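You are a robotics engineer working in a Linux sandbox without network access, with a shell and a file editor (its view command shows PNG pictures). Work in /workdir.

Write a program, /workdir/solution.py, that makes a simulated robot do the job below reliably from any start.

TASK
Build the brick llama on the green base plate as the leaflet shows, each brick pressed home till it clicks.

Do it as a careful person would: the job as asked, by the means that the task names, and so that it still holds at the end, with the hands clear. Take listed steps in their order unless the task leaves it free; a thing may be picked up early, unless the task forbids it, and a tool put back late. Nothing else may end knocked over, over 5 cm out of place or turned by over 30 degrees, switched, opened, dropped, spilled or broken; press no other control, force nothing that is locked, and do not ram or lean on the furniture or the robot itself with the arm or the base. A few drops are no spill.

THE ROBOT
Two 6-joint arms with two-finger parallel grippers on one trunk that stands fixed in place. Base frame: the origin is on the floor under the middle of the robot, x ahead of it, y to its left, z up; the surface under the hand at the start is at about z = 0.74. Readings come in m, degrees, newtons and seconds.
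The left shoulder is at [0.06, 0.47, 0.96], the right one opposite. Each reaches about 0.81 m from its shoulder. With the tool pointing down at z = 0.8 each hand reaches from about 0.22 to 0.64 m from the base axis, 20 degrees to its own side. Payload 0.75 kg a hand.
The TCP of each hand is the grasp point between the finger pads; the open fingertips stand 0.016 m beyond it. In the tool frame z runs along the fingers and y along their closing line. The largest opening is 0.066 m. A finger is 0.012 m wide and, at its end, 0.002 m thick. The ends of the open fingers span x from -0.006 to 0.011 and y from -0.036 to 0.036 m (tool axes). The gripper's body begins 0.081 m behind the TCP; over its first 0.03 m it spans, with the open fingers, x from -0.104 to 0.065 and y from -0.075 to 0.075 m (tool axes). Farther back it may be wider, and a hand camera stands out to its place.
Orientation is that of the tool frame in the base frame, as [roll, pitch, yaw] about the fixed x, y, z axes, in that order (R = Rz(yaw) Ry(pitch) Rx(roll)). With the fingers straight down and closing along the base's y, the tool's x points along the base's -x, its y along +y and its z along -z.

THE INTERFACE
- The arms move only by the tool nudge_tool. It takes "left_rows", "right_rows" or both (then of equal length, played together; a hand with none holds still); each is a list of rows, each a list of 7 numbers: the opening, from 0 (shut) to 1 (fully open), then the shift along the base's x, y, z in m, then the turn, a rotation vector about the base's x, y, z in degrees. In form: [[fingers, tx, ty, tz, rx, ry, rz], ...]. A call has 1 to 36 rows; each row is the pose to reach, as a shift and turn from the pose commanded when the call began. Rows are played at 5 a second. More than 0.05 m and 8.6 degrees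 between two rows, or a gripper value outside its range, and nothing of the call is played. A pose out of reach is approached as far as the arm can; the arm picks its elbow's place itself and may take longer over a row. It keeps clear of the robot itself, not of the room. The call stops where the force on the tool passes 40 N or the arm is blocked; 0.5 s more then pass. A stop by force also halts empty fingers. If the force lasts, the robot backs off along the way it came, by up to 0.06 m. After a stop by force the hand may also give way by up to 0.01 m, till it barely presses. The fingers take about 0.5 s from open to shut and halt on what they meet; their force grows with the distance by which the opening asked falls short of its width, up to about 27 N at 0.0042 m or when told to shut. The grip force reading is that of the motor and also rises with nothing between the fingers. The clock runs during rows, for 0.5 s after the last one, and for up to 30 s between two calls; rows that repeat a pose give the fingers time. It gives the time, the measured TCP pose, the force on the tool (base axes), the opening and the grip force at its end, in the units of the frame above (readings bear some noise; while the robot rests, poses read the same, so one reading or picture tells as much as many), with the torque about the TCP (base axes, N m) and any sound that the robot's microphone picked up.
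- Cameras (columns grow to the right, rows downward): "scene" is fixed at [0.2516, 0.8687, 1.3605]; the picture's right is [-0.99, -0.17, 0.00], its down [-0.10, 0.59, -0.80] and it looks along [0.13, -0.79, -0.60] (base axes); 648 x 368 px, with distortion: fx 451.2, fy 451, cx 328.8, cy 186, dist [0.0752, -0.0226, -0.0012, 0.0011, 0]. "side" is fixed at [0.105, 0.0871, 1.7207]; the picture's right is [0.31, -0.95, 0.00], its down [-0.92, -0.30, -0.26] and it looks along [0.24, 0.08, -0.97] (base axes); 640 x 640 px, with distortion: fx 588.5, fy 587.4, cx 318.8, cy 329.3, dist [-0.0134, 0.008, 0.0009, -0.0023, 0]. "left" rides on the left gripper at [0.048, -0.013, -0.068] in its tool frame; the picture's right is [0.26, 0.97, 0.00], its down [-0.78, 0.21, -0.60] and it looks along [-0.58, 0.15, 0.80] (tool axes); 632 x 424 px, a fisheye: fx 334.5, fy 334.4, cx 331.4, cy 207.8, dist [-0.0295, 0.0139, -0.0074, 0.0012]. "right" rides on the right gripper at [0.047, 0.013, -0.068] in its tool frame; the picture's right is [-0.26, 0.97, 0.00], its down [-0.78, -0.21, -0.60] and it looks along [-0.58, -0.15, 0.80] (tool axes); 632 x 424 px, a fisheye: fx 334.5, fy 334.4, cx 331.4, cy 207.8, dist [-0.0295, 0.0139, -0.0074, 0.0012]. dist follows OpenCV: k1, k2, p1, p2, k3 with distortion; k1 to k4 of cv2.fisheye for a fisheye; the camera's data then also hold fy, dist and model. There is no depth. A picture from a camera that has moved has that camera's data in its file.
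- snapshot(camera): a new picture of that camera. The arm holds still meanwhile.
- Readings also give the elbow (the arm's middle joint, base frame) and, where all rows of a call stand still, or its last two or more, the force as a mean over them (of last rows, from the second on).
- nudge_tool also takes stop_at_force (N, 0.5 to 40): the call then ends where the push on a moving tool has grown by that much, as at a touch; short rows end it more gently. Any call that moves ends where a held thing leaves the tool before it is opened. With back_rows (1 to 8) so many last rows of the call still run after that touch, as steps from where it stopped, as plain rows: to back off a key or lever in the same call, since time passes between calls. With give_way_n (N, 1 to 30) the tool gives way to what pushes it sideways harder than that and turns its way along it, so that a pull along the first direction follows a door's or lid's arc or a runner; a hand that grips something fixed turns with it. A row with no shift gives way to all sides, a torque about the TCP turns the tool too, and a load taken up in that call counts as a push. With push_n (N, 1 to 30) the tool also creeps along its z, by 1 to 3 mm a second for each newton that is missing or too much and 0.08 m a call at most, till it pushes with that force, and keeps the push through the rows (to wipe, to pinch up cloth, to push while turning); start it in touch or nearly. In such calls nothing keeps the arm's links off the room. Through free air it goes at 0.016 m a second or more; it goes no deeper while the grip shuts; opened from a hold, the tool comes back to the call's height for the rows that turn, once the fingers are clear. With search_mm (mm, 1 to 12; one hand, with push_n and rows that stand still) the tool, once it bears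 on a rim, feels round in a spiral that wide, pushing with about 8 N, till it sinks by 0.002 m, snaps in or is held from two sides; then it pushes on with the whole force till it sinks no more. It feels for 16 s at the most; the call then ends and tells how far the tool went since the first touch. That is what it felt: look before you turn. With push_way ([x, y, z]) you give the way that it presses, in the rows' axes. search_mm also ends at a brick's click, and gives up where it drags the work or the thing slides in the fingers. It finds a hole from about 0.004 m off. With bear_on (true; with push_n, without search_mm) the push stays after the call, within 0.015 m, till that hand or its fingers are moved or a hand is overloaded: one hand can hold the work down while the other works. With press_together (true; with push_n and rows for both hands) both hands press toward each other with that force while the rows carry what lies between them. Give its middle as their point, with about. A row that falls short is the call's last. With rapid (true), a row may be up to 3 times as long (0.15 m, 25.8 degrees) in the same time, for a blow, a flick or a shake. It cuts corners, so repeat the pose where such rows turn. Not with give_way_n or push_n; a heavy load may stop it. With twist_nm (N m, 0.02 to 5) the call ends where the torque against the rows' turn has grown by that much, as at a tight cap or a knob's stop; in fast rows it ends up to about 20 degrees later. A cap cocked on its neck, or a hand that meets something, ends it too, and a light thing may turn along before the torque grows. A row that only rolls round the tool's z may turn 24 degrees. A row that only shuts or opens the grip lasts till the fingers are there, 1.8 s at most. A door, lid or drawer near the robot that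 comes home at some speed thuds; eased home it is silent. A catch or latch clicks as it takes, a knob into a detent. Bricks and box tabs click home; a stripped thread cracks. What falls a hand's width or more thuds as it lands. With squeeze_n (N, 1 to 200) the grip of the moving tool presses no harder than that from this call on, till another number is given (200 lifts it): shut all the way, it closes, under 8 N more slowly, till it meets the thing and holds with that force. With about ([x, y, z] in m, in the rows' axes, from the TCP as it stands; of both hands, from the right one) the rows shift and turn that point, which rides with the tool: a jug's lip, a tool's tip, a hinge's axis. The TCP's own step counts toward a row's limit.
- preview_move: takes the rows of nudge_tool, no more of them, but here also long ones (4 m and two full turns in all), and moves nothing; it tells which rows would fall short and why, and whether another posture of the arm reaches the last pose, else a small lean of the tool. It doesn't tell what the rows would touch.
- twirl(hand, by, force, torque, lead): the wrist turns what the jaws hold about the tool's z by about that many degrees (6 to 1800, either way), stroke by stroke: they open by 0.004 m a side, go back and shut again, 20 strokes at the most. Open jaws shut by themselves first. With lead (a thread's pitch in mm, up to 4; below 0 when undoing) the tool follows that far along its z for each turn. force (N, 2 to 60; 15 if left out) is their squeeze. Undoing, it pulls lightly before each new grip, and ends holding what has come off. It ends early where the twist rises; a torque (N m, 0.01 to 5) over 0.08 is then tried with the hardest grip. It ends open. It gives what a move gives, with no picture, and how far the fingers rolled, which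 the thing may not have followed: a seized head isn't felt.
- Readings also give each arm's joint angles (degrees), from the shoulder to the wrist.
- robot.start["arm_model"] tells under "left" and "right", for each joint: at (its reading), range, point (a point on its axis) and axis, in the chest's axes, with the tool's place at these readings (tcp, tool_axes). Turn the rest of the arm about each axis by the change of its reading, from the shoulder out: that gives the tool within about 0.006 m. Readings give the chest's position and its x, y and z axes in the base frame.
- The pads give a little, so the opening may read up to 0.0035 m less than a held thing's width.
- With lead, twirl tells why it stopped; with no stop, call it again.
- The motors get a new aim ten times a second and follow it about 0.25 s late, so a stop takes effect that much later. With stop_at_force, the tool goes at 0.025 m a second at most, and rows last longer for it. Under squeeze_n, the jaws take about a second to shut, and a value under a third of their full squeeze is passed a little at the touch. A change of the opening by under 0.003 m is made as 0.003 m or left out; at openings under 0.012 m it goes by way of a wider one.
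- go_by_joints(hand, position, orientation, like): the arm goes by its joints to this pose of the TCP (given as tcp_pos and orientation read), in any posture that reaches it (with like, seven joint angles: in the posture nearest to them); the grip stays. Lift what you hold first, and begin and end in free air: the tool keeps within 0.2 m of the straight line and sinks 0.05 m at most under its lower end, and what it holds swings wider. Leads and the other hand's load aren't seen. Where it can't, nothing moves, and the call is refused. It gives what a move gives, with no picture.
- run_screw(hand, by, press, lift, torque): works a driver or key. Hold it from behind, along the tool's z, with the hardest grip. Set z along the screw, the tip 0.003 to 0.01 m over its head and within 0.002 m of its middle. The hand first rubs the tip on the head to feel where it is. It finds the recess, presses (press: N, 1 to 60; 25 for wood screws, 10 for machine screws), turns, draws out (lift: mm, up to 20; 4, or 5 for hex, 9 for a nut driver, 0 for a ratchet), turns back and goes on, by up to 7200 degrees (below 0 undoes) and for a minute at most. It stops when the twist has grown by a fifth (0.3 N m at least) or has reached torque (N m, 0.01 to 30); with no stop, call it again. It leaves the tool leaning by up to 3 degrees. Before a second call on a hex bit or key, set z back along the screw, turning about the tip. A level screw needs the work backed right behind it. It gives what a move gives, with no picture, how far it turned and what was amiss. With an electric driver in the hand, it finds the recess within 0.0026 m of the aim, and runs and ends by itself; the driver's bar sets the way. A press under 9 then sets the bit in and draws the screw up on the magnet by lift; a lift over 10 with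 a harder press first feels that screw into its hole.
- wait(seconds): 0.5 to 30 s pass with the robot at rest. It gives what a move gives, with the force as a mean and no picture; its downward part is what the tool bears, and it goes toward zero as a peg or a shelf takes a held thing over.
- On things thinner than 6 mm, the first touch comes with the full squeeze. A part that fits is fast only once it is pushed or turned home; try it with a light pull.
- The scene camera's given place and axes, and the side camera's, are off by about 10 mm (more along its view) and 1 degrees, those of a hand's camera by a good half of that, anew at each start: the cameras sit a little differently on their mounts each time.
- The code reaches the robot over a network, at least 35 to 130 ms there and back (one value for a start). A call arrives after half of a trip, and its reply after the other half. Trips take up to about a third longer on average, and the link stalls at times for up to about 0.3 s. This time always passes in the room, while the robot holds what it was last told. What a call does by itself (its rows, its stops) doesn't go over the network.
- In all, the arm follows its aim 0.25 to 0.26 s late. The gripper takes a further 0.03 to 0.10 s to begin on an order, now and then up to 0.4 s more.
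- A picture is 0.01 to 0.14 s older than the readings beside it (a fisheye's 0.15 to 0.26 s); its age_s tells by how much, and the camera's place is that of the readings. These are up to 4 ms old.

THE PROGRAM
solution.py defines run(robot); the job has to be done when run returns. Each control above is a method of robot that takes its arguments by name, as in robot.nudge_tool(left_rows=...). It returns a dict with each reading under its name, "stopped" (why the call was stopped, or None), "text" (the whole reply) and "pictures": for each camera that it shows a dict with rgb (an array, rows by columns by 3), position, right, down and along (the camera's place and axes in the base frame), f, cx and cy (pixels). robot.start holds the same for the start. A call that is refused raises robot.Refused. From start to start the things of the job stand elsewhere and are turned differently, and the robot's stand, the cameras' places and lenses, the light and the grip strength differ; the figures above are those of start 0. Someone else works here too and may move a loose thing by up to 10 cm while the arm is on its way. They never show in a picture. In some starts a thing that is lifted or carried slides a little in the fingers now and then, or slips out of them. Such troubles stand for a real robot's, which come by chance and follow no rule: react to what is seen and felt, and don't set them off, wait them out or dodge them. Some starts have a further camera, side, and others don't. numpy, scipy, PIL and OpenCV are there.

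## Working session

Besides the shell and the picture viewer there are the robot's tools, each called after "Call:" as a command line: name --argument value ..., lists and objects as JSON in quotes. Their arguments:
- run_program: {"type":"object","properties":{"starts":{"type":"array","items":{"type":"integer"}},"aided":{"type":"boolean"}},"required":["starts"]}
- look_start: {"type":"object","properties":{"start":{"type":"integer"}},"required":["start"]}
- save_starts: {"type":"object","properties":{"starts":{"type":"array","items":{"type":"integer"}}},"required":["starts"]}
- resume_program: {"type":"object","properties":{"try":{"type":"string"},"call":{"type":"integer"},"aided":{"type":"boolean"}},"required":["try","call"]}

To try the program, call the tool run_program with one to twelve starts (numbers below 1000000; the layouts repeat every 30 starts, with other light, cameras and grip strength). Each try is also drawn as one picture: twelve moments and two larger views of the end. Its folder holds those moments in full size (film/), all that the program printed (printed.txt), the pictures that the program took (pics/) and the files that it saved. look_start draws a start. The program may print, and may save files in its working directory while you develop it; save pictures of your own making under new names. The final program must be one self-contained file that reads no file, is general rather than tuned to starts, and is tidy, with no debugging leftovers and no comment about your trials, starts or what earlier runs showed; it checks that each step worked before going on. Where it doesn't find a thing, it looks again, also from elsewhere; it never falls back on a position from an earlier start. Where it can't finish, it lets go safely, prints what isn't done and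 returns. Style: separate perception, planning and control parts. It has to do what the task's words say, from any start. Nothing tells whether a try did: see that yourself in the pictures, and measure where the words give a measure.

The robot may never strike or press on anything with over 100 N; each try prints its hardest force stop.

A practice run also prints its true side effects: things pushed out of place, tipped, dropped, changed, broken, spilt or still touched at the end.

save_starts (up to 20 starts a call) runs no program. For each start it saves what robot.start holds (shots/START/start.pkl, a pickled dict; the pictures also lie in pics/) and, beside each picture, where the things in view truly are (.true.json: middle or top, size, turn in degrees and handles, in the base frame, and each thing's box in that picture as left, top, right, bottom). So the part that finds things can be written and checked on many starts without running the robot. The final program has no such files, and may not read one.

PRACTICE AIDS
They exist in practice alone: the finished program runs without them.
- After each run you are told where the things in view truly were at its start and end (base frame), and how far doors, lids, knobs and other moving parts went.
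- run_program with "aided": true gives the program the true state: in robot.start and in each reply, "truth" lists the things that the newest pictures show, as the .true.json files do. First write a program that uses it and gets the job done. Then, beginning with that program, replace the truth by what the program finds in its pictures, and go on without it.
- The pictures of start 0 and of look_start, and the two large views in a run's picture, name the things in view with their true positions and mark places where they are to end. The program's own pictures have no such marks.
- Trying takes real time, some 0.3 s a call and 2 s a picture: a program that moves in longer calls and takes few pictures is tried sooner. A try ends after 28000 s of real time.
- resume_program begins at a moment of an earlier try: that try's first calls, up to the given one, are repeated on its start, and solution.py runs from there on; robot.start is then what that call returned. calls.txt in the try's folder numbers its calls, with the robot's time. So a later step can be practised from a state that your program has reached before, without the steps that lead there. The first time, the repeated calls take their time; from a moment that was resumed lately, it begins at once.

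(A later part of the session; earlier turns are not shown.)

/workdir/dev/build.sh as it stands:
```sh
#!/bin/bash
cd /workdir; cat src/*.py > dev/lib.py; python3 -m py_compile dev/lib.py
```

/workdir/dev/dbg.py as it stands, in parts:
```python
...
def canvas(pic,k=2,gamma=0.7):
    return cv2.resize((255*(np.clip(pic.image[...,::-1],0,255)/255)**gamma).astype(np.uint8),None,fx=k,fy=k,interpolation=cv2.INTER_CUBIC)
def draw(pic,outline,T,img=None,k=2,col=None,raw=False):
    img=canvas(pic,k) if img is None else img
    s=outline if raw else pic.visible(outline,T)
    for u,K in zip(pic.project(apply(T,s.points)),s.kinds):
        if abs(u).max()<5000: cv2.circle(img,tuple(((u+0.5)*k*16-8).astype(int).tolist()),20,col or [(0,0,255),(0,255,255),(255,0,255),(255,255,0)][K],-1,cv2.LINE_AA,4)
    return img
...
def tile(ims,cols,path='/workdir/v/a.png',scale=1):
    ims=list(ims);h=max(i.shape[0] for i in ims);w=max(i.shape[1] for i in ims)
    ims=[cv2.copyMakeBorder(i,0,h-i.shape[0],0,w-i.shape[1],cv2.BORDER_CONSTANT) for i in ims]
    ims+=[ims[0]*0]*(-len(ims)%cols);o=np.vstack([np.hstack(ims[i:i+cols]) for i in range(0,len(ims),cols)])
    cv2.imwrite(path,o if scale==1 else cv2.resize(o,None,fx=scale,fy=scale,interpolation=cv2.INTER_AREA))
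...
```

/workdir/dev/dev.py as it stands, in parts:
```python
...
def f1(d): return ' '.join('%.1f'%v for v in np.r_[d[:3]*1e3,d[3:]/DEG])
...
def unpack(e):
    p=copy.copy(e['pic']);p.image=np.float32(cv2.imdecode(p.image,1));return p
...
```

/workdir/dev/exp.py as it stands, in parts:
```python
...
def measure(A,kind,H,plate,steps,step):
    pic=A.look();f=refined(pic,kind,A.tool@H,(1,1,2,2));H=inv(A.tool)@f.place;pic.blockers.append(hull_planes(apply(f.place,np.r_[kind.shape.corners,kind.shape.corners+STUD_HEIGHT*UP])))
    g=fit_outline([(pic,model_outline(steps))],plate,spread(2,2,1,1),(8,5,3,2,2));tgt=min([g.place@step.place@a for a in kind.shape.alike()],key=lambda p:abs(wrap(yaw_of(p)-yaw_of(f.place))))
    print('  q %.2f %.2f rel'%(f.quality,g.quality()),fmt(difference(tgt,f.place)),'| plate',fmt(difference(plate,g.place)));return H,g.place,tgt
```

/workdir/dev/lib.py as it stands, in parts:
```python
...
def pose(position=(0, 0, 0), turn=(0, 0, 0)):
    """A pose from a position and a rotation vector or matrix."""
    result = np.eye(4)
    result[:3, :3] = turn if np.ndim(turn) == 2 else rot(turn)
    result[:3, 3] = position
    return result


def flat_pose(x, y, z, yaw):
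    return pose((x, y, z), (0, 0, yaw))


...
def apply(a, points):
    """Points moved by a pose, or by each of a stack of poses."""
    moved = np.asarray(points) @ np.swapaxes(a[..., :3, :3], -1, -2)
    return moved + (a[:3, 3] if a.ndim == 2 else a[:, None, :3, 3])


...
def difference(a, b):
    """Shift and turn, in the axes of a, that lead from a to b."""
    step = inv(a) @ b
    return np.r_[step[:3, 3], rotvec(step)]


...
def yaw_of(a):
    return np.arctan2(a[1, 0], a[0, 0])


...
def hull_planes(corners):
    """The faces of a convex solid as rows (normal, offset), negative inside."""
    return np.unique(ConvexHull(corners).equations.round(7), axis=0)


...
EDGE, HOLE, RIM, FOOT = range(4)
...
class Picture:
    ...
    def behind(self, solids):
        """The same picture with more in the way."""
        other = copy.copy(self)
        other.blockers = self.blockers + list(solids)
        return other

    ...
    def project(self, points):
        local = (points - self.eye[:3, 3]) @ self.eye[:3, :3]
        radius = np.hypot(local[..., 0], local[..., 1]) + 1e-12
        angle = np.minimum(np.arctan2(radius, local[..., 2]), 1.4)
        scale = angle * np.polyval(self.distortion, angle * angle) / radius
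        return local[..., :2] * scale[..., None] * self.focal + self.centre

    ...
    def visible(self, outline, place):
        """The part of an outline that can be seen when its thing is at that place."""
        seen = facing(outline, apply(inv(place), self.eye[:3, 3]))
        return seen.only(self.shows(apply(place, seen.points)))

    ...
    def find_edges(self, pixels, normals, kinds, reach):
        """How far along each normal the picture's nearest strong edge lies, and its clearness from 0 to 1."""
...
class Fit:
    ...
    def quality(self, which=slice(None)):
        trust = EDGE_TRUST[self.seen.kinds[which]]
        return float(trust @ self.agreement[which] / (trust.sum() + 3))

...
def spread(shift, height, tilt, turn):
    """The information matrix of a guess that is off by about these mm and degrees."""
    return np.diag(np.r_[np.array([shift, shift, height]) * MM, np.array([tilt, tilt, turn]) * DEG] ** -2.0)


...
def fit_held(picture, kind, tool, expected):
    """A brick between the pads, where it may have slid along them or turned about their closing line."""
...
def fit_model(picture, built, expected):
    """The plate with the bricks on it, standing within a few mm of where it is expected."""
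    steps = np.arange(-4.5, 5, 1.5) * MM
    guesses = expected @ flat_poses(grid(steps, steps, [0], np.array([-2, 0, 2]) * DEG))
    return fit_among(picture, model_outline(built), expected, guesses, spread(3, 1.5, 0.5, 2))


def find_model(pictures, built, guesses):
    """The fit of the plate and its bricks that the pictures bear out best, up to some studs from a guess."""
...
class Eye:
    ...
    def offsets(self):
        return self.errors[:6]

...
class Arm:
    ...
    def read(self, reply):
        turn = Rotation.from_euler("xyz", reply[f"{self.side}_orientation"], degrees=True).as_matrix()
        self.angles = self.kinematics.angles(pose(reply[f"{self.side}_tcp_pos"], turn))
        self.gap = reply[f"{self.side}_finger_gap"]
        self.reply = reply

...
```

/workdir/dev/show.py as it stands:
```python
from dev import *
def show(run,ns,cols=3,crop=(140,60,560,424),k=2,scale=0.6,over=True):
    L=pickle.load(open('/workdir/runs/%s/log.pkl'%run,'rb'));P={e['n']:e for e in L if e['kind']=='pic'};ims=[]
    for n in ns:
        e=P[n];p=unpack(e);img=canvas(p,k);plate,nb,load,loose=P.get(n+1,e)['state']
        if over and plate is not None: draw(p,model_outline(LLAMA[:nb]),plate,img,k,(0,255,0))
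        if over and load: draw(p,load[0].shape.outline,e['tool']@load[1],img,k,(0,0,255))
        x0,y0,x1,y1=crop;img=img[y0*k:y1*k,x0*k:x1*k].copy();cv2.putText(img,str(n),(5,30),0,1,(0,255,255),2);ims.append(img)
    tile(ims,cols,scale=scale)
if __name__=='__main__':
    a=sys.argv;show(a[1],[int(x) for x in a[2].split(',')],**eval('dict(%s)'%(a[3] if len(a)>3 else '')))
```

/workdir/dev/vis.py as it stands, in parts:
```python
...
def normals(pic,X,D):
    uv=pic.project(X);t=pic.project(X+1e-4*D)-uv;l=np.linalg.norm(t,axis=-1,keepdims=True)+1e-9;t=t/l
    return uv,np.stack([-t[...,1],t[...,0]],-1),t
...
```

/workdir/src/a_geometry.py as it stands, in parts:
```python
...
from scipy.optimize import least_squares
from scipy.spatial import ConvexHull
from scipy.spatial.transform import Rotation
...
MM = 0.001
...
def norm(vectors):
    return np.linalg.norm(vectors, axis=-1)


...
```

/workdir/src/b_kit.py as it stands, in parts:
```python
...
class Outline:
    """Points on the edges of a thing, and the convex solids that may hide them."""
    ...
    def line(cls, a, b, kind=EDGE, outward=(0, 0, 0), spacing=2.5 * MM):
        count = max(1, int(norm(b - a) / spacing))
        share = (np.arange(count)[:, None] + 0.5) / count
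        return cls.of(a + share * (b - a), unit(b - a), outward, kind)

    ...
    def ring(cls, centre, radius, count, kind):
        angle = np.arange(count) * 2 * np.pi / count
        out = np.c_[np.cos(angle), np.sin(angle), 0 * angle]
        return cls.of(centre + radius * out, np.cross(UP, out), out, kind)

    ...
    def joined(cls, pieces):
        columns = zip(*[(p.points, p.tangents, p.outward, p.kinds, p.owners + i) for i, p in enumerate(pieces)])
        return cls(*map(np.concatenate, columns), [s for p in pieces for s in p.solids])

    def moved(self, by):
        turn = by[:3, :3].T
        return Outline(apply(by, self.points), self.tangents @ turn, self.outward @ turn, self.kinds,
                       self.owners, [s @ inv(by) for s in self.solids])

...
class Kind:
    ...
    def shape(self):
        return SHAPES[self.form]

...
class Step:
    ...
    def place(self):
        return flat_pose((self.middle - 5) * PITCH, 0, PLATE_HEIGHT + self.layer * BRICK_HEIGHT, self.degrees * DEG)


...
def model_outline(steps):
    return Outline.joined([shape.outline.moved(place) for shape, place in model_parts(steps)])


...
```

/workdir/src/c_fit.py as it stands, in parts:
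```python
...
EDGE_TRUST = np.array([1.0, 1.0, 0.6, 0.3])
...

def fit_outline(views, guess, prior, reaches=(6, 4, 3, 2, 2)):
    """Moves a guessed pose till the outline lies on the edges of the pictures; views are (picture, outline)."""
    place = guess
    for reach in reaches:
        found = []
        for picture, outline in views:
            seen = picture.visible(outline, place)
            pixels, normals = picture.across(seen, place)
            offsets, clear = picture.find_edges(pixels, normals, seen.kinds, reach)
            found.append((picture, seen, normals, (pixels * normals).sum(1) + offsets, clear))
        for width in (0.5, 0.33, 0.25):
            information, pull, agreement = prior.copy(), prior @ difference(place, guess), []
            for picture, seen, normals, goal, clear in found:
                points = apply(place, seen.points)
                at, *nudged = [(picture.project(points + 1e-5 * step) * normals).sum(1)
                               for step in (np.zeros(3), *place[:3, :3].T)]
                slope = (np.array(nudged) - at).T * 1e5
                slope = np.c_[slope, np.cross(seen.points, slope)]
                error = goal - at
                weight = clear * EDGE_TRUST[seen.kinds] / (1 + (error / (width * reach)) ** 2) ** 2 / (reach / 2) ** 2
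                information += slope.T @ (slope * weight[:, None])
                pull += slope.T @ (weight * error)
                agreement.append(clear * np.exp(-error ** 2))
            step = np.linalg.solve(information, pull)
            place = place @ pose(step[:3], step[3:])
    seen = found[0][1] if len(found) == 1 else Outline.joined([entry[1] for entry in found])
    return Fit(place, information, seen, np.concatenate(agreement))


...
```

View /workdir/v/a.png

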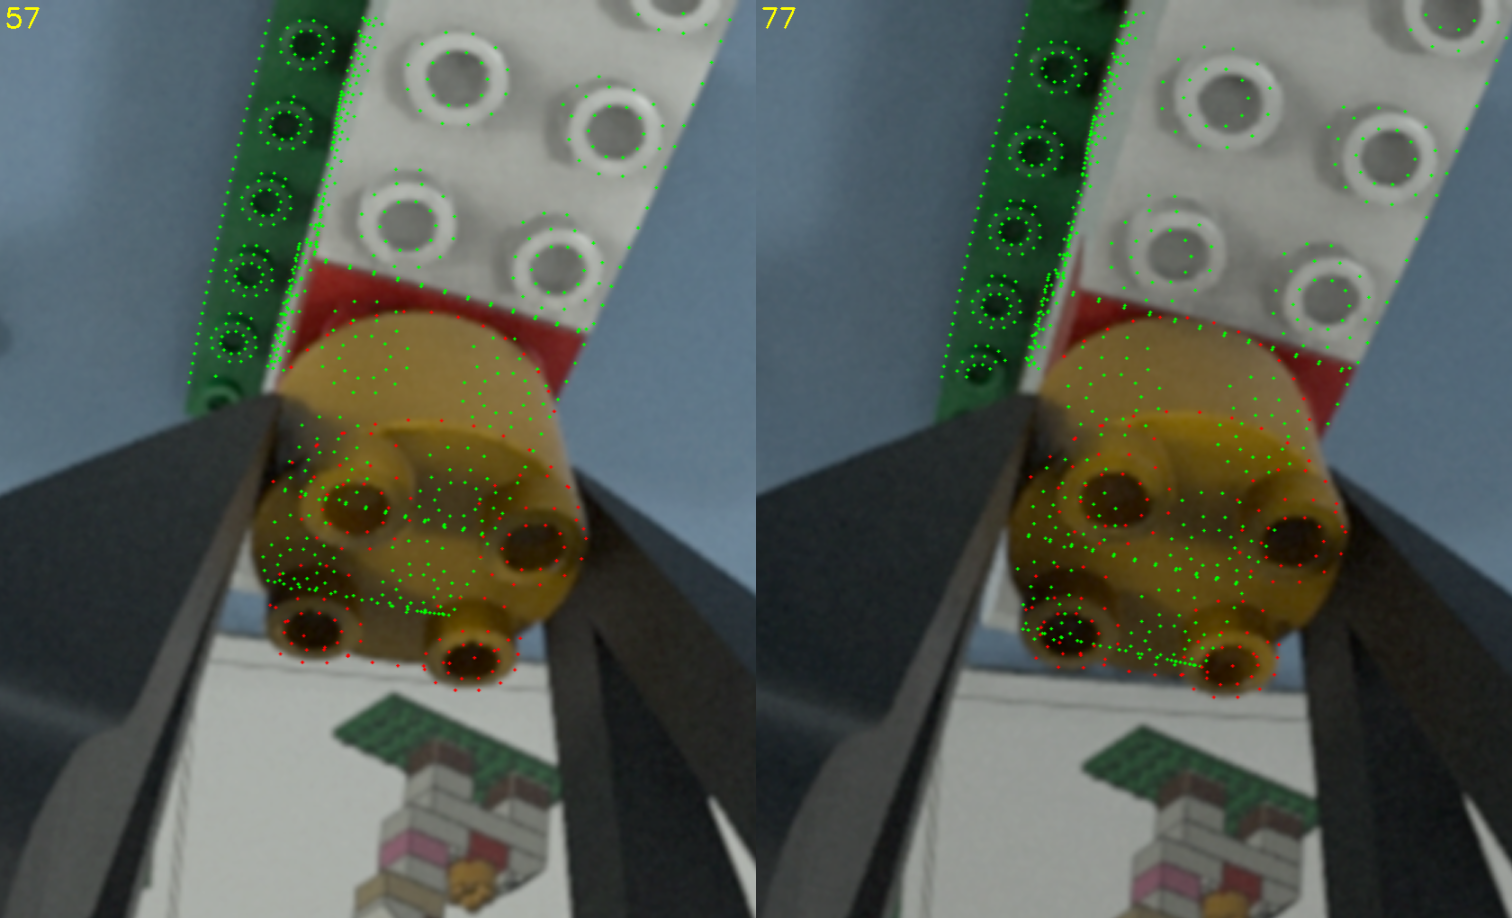

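```bash
cd /workdir
cat > dev/t24.py <<'E'
from dev import *
def groups(run):
    L=pickle.load(open('runs/%s/log.pkl'%run,'rb'));P=[];click=False;G={}
    for e in L:
        if e['kind']=='move': click|='click' in e['text']
        else:
            e['clicked']=click
            if e['state'][2]: G.setdefault(e['state'][1],[]).append(e)
            else: click=False
    return G
def evaluate(run,only=None,verbose=False):
    for nb,es in groups(run).items():
        if only and nb not in only: continue
        step=LLAMA[nb];kind,load=es[0]['state'][2];plate0=es[0]['state'][0];R=[];t=time.time()
        for k,e in enumerate(es):
            p=unpack(e);f=fit_held(p,kind,e['tool'],e['tool']@load);new=inv(e['tool'])@f.place
            if k==0: l0=new
            load=new
            pl=e['state'][0];pl=flat_pose(*apply(pl,step.place[:3,3])[:2],BOARD_Z,yaw_of(pl))@pose(-step.place[:3,3]*[1,1,0]) if k else plate0
            if k==0: g=find_model([p.behind([hull_planes(apply(f.place,kind.shape.box))])],LLAMA[:nb],[pl]);first=g.place
            else:
                d=difference(first@step.place,pl@step.place);guess=first@step.place@flat_pose(d[0],d[1],0,d[5])@inv(step.place)
                g=fit_model(p.behind([hull_planes(apply(f.place,kind.shape.box))]),LLAMA[:nb],guess)
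            a=difference(first@step.place,g.place@step.place);rel=difference(g.place@step.place,f.place)
            R.append(np.r_[a,difference(l0,load)]*np.tile(np.repeat([1e3,1/DEG],3),2))
            if verbose: print('  ',e['n'],'rel',f1(rel),'| seat',f1(a),'| load',f1(difference(l0,load)),'q %.2f %.2f'%(f.quality(),g.quality()))
            if e['clicked']: last=rel
        R=np.array(R)
        print(run[:3],nb,len(es),'seat z,r,p sd',R[:,2:5].std(0),'mean',R[1:,2:5].mean(0),'load jump',np.median(abs(np.diff(R[:,6:],axis=0)),0),'| home',f1(last) if es[-1]['clicked'] else '','%.1fs'%((time.time()-t)/len(es)))
if __name__=='__main__':
    for run in sys.argv[1].split(','): evaluate(run,eval(sys.argv[2]) if len(sys.argv)>2 else None,len(sys.argv)>3)
E
export OMP_NUM_THREADS=1 OPENBLAS_NUM_THREADS=1; python3 dev/t24.py 014_start0,016_start0 & python3 dev/t24.py 017_start0; wait
```

```text
014 0 5 seat z,r,p sd [0.04 0.02 0.04] mean [ 0.05 -0.04 -0.04] load jump [0.11 0.08 0.21 0.19 0.16 0.06] | home -0.4 0.2 -0.0 0.3 0.5 -0.1 0.1s
014 1 4 seat z,r,p sd [0.12 0.01 0.15] mean [-0.26  0.02 -0.34] load jump [0.09 0.1  0.03 0.17 0.08 0.04] | home -0.8 0.0 -0.2 0.1 0.4 -0.3 0.1s
014 2 6 seat z,r,p sd [0.25 0.08 0.06] mean [-0.34 -0.01  0.01] load jump [0.02 0.01 0.06 0.07 0.12 0.12] | home -0.4 0.2 0.1 0.3 -0.6 0.0 0.1s
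014 3 4 seat z,r,p sd [0.12 0.08 0.05] mean [0.05 0.18 0.07] load jump [0.01 0.03 0.01 0.08 0.15 0.04] | home -0.2 0.1 0.1 0.0 0.5 0.1 0.1s
014 4 4 seat z,r,p sd [0.3  0.07 0.11] mean [-0.28  0.02  0.04] load jump [0.01 0.04 0.01 0.06 0.02 0.05] | home  0.1s
016 4 21 seat z,r,p sd [0.26 0.08 0.04] mean [-0.03 -0.01  0.02] load jump [0.03 0.01 0.02 0.03 0.12 0.02] | home  0.1s
017 4 5 seat z,r,p sd [0.13 0.11 0.04] mean [0.21 0.23 0.05] load jump [0.03 0.02 0.04 0.01 0.21 0.04] | home -0.1 -0.4 -0.1 0.7 -0.2 0.0 0.1s
017 5 8 seat z,r,p sd [0.68 0.21 0.05] mean [-1.89  0.55 -0.  ] load jump [0.08 0.04 0.08 0.18 0.23 0.13] | home -0.8 -0.6 -0.9 -0.0 0.8 0.1 0.1s
017 6 31 seat z,r,p sd [0.16 0.13 0.07] mean [ 0.27  0.04 -0.11] load jump [0.1  0.1  0.65 0.16 0.42 0.09] | home -1.3 -0.3 -1.1 0.5 1.7 0.2 0.1s
017 7 5 seat z,r,p sd [0.15 0.1  0.09] mean [ 0.09 -0.06  0.09] load jump [0.01 0.02 0.07 0.06 0.11 0.04] | home -0.3 -0.2 -0.1 0.0 0.2 179.9 0.2s
017 8 33 seat z,r,p sd [0.57 0.2  0.07] mean [-0.13 -0.05 -0.11] load jump [0.04 0.03 0.07 0.06 0.2  0.09] | home  0.2s
```

```bash
cd /workdir && cp -r src /tmp/src_before && python3 - <<'E'
p='/workdir/src/c_fit.py';s=open(p).read()
s=s.replace('''def fit_outline(views''','''def claims(pixels, normals, kinds, offsets):
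    """The share that each point of an outline has in the edge that it found; a nearer point takes it away."""
    found = pixels + offsets[:, None] * normals
    pairs = KDTree(pixels).query_pairs(10, output_type="ndarray")
    own, other = np.r_[pairs, pairs[:, ::-1]].T
    step = found[own] - pixels[other]
    across = abs((step * normals[other]).sum(1))
    rival = (abs((normals[own] * normals[other]).sum(1)) > 0.9) & (norm(step) ** 2 - across ** 2 < 6 ** 2)
    rival &= (kinds[other] != FOOT) & (kinds[own] + kinds[other] != HOLE + RIM)
    taken = np.bincount(own, rival & (across < abs(offsets[own]) - 0.5), len(pixels)) > 0
    shared = np.bincount(own, rival * ~taken[other] * np.exp(-(norm(found[own] - found[other]) / 3) ** 2), len(pixels))
    return ~taken / (1 + shared)


def fit_outline(views''')
s=s.replace('''            found.append((picture, seen, normals, (pixels * normals).sum(1) + offsets, clear))
''','''            trust = clear * EDGE_TRUST[seen.kinds] * claims(pixels, normals, seen.kinds, offsets)
            found.append((picture, seen, normals, (pixels * normals).sum(1) + offsets, clear, trust))
''').replace("for picture, seen, normals, goal, clear in found:","for picture, seen, normals, goal, clear, trust in found:")
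s=s.replace('''                slope = np.c_[slope, np.cross(seen.points, slope)]
                error = goal - at
                weight = clear * EDGE_TRUST[seen.kinds] / (1 + (error / (width * reach)) ** 2) ** 2 / (reach / 2) ** 2
''','''                tolerance = np.hypot(width * reach, 0.2 * MM * norm(slope))
                slope = np.c_[slope, np.cross(seen.points, slope)]
                error = goal - at
                weight = trust / (1 + (error / tolerance) ** 2) ** 2 / (reach / 2) ** 2
''')
open(p,'w').write(s)
p='/workdir/src/a_geometry.py';s=open(p).read()
s=s.replace("import ConvexHull","import ConvexHull, KDTree");open(p,'w').write(s)
E
bash dev/build.sh; export OMP_NUM_THREADS=1 OPENBLAS_NUM_THREADS=1; python3 dev/t24.py 014_start0,016_start0 & python3 dev/t24.py 017_start0; wait
```

```text
014 0 5 seat z,r,p sd [0.04 0.03 0.04] mean [ 0.07 -0.04 -0.06] load jump [0.11 0.07 0.17 0.13 0.16 0.05] | home -0.5 0.1 -0.1 0.3 0.6 -0.2 0.1s
014 1 4 seat z,r,p sd [0.13 0.02 0.17] mean [-0.27 -0.02 -0.4 ] load jump [0.09 0.07 0.05 0.11 0.05 0.07] | home -0.8 0.0 -0.2 0.1 0.5 -0.4 0.1s
014 2 6 seat z,r,p sd [0.24 0.1  0.05] mean [-0.28  0.    0.  ] load jump [0.02 0.02 0.06 0.02 0.12 0.09] | home -0.4 0.1 -0.0 0.3 -0.6 -0.1 0.1s
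014 3 4 seat z,r,p sd [0.1  0.06 0.05] mean [-0.02  0.13  0.08] load jump [0.02 0.02 0.01 0.03 0.09 0.01] | home -0.3 0.1 0.2 0.2 0.5 0.1 0.2s
014 4 4 seat z,r,p sd [0.3  0.12 0.09] mean [-0.28 -0.03  0.08] load jump [0.01 0.03 0.01 0.05 0.02 0.05] | home  0.2s
016 4 21 seat z,r,p sd [0.28 0.08 0.06] mean [-0.36 -0.03  0.14] load jump [0.03 0.01 0.02 0.02 0.1  0.03] | home  0.1s
017 4 5 seat z,r,p sd [0.1  0.02 0.06] mean [ 0.2  -0.04  0.12] load jump [0.03 0.01 0.03 0.04 0.22 0.04] | home -0.1 -0.3 0.3 0.4 -0.2 -0.1 0.2s
017 5 8 seat z,r,p sd [0.17 0.05 0.04] mean [-0.39  0.01 -0.06] load jump [0.08 0.02 0.13 0.15 0.22 0.07] | home -0.7 -0.3 -0.4 -0.1 0.4 -0.1 0.2s
017 6 31 seat z,r,p sd [0.15 0.04 0.06] mean [ 0.31  0.06 -0.1 ] load jump [0.13 0.15 0.42 0.31 0.29 0.12] | home -1.1 -0.0 -0.9 0.8 1.9 0.0 0.2s
017 7 5 seat z,r,p sd [0.13 0.11 0.09] mean [-0.    0.06  0.11] load jump [0.01 0.02 0.05 0.02 0.1  0.04] | home -0.2 -0.1 -0.1 0.2 0.5 180.0 0.2s
017 8 33 seat z,r,p sd [0.34 0.07 0.07] mean [-0.17 -0.07 -0.1 ] load jump [0.05 0.03 0.1  0.07 0.16 0.08] | home  0.2s
```

```bash
cd /workdir && cat > dev/t25.py <<'E'
from dev import *
def zoom(run,n,crop,k=5):
    L=pickle.load(open('/workdir/runs/%s/log.pkl'%run,'rb'));P={e['n']:e for e in L if e['kind']=='pic'}
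    e=P[n];p=unpack(e);plate,nb,(kind,load),_=e['state']
    f=fit_held(p,kind,e['tool'],e['tool']@load);q=p.behind([hull_planes(apply(f.place,kind.shape.box))]);g=fit_model(q,LLAMA[:nb],plate)
    img=canvas(p,k,0.6);draw(p,kind.shape.outline,f.place,img,k,(0,0,255));draw(p,kind.shape.outline,g.place@LLAMA[nb].place,img,k,(0,255,255));draw(q,model_outline(LLAMA[:nb]),g.place,img,k,(0,255,0))
    print(f1(difference(g.place@LLAMA[nb].place,f.place)))
    x0,y0,x1,y1=crop;return img[y0*k:y1*k,x0*k:x1*k]
tile([zoom('014_start0',11,(250,100,420,290)),zoom('017_start0',47,(250,90,420,280))],2,scale=0.9)
E
python3 dev/t25.py
```

```text
-0.8 0.0 -0.2 0.1 0.5 -0.4
-1.1 -0.2 -0.9 0.3 1.9 0.3
```

View /workdir/v/a.png

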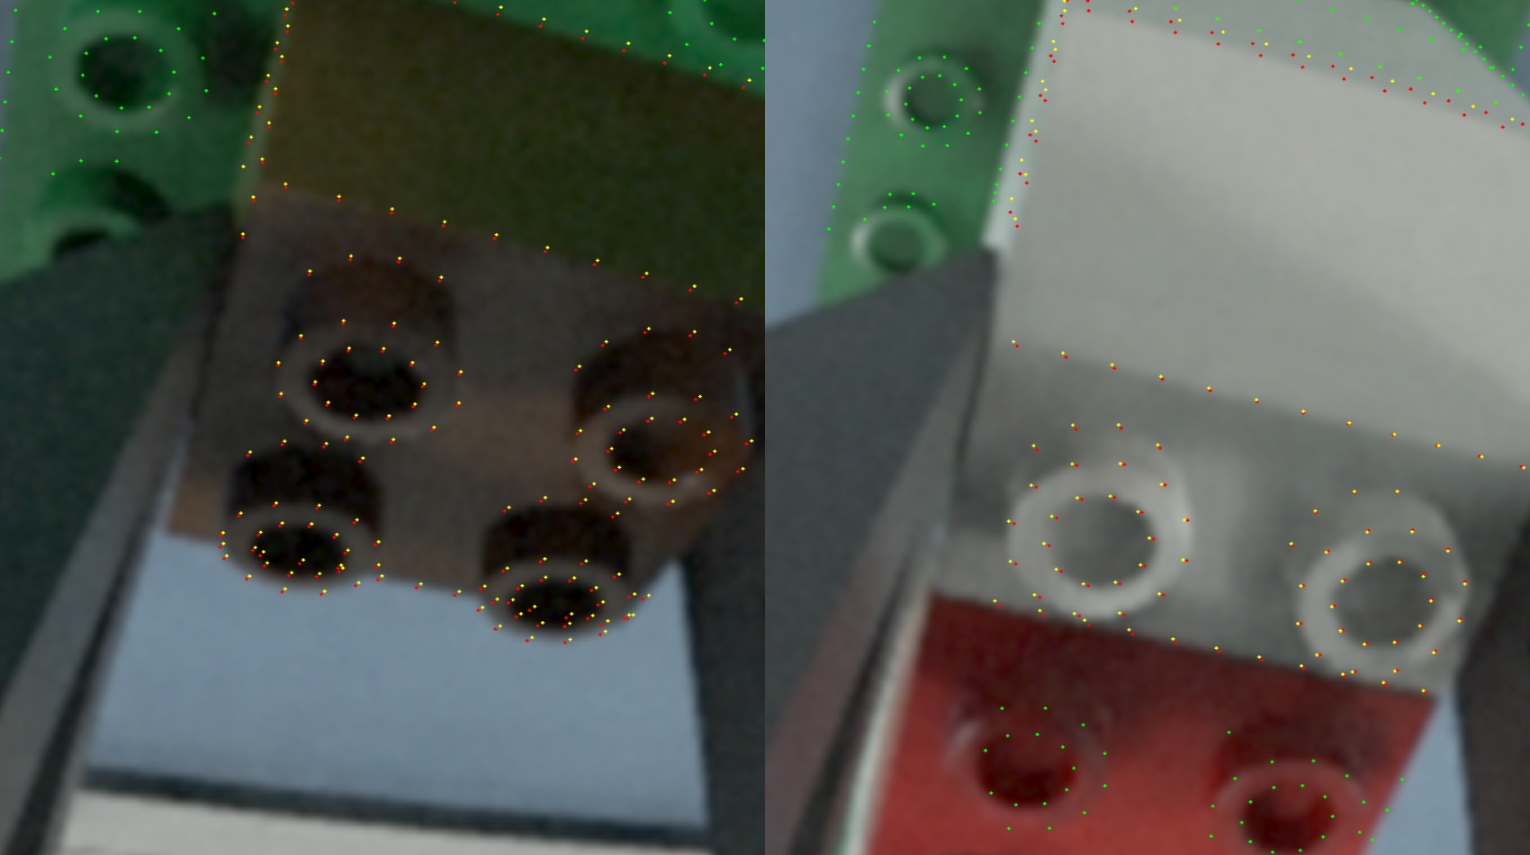

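```bash
cd /workdir && cat > dev/t26.py <<'E'
from t24 import *
names=['gap','bevel','SH','RO','RI','lip','ridge','round','footR','PH','BH','pSH']
val=np.array([0.15,0,4.4,4.7,2.75,4,0,15.85,4.7,6.4,19.2,4.4])
def shape_outline(form,v):
    gap,bev,SH,RO,RI,lip,ridge,rr,fr,PH,BH,pSH=v*MM;S=SHAPES[form];a,b=S.half+0.15*MM-gap;h=PH if form=='plate' else BH
    if form=='plate': SH=pSH
    if form=='round': pieces=[Outline.ring(z*UP,rr,36,EDGE) for z in (0,h-bev)]
    else:
        front=[(a,lip),(ridge,h-bev)] if form=='slope' else [(a,h-bev)]
        prof=[(-a,0),(a,0),*front,(-a,h-bev)];C=np.array([[x,y,z] for y in(-b,b) for x,z in prof]);n=len(prof)
        pairs=[p for i in range(n) for p in((i,(i+1)%n),(n+i,n+(i+1)%n),(i,n+i))]
        pieces=[Outline.line(C[i],C[j],spacing=norm(C[i]-C[j])/(max(1,int(norm(S.corners[i]-S.corners[j])/2.5e-3))+.5)) for i,j in pairs]
    for s in S.studs:
        s=np.r_[s[:2],h];t=s+SH*UP;pieces+=[Outline.ring(t,RI,10,HOLE),Outline.ring(t,RO,12,RIM),Outline.ring(s,fr,12,FOOT)]
    o=Outline.joined(pieces);o.solids=[S.planes];return o
def build(key,v):
    if isinstance(key,str): o=shape_outline(key,v)
    else:
        ps=[shape_outline('plate',v)]
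        for st in LLAMA[:key]:
            T=st.place;T[2,3]=(v[9]+st.layer*v[10])*MM;ps.append(shape_outline(st.kind.form,v).moved(T))
        o=Outline.joined(ps)
    o.owners=np.arange(len(o.points));return o
items=[]
for run in sys.argv[1].split(','):
    for nb,es in groups(run).items():
        for e in es[::max(1,len(es)//4)]+es[-1:]:
            p=unpack(e);plate,_,(kind,load),_=e['state'];f=fit_held(p,kind,e['tool'],e['tool']@load);q=p.behind([hull_planes(apply(f.place,kind.shape.box))])
            if e['clicked'] and e is es[-1]: items.append([p,nb+1,fit_model(q,LLAMA[:nb],plate).place])
            else: items+=[[p,kind.form,f.place],[q,nb,fit_model(q,LLAMA[:nb],plate).place]]
for it in range(6):
    H=np.eye(len(val))*1;g=np.zeros(len(val));cache={};tot=0
    for item in items:
        p,key,T=item
        if key not in cache: cache[key]=(build(key,val),[build(key,val+0.05*d).points for d in np.eye(len(val))])
        o,dP=cache[key];T=item[2]=fit_outline([(p,o)],T,spread(2,2,2,2),(3,2)).place
        s=p.visible(o,T);px,nr=p.across(s,T);off,cl=p.find_edges(px,nr,s.kinds,3)
        w=cl*claims(px,nr,s.kinds,off)/(1+off**2)**2;tot+=(cl*np.exp(-off**2)).sum()
        pr=lambda P,T:(p.project(apply(T,P))*nr).sum(1);at=pr(s.points,T)
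        A=np.array([(pr(P[s.owners],T)-at)/0.05 for P in dP]).T;B=np.array([(pr(s.points,T@pose(d[:3],d[3:]))-at)/1e-5 for d in np.eye(6)*1e-5]).T
        W=w[:,None];K=np.linalg.solve(B.T@(W*B)+spread(2,2,2,2),B.T@(W*np.c_[A,off]));R=np.c_[A,off]-B@K
        H+=R[:,:-1].T@(W*R[:,:-1]);g+=R[:,:-1].T@(w*R[:,-1])
    val=val+1.5*np.linalg.solve(H,g);print('%.0f'%tot,' '.join('%s %.2f'%x for x in zip(names,val)))
print(np.sqrt(np.diag(np.linalg.inv(H))))
E
export OMP_NUM_THREADS=1 OPENBLAS_NUM_THREADS=1; python3 dev/t26.py 014_start0,017_start0
```

```text
20748 gap 0.26 bevel 0.19 SH 3.99 RO 4.62 RI 2.88 lip 4.62 ridge -0.07 round 15.74 footR 4.71 PH 6.08 BH 19.27 pSH 3.99
21011 gap 0.27 bevel 0.11 SH 4.03 RO 4.63 RI 2.89 lip 5.46 ridge -0.05 round 15.68 footR 4.74 PH 5.69 BH 19.32 pSH 4.16
20459 gap 0.27 bevel 0.09 SH 4.04 RO 4.63 RI 2.89 lip 6.30 ridge -0.06 round 15.64 footR 4.74 PH 5.70 BH 19.29 pSH 4.10
20504 gap 0.27 bevel 0.09 SH 4.03 RO 4.63 RI 2.89 lip 6.86 ridge -0.06 round 15.60 footR 4.74 PH 5.70 BH 19.30 pSH 4.10
20516 gap 0.27 bevel 0.08 SH 4.04 RO 4.63 RI 2.89 lip 7.14 ridge -0.06 round 15.57 footR 4.74 PH 5.72 BH 19.29 pSH 4.10
20542 gap 0.27 bevel 0.08 SH 4.04 RO 4.63 RI 2.89 lip 7.24 ridge -0.05 round 15.55 footR 4.73 PH 5.70 BH 19.29 pSH 4.12
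[0.01 0.04 0.04 0.   0.   0.19 0.05 0.05 0.03 0.48 0.02 0.05]
```

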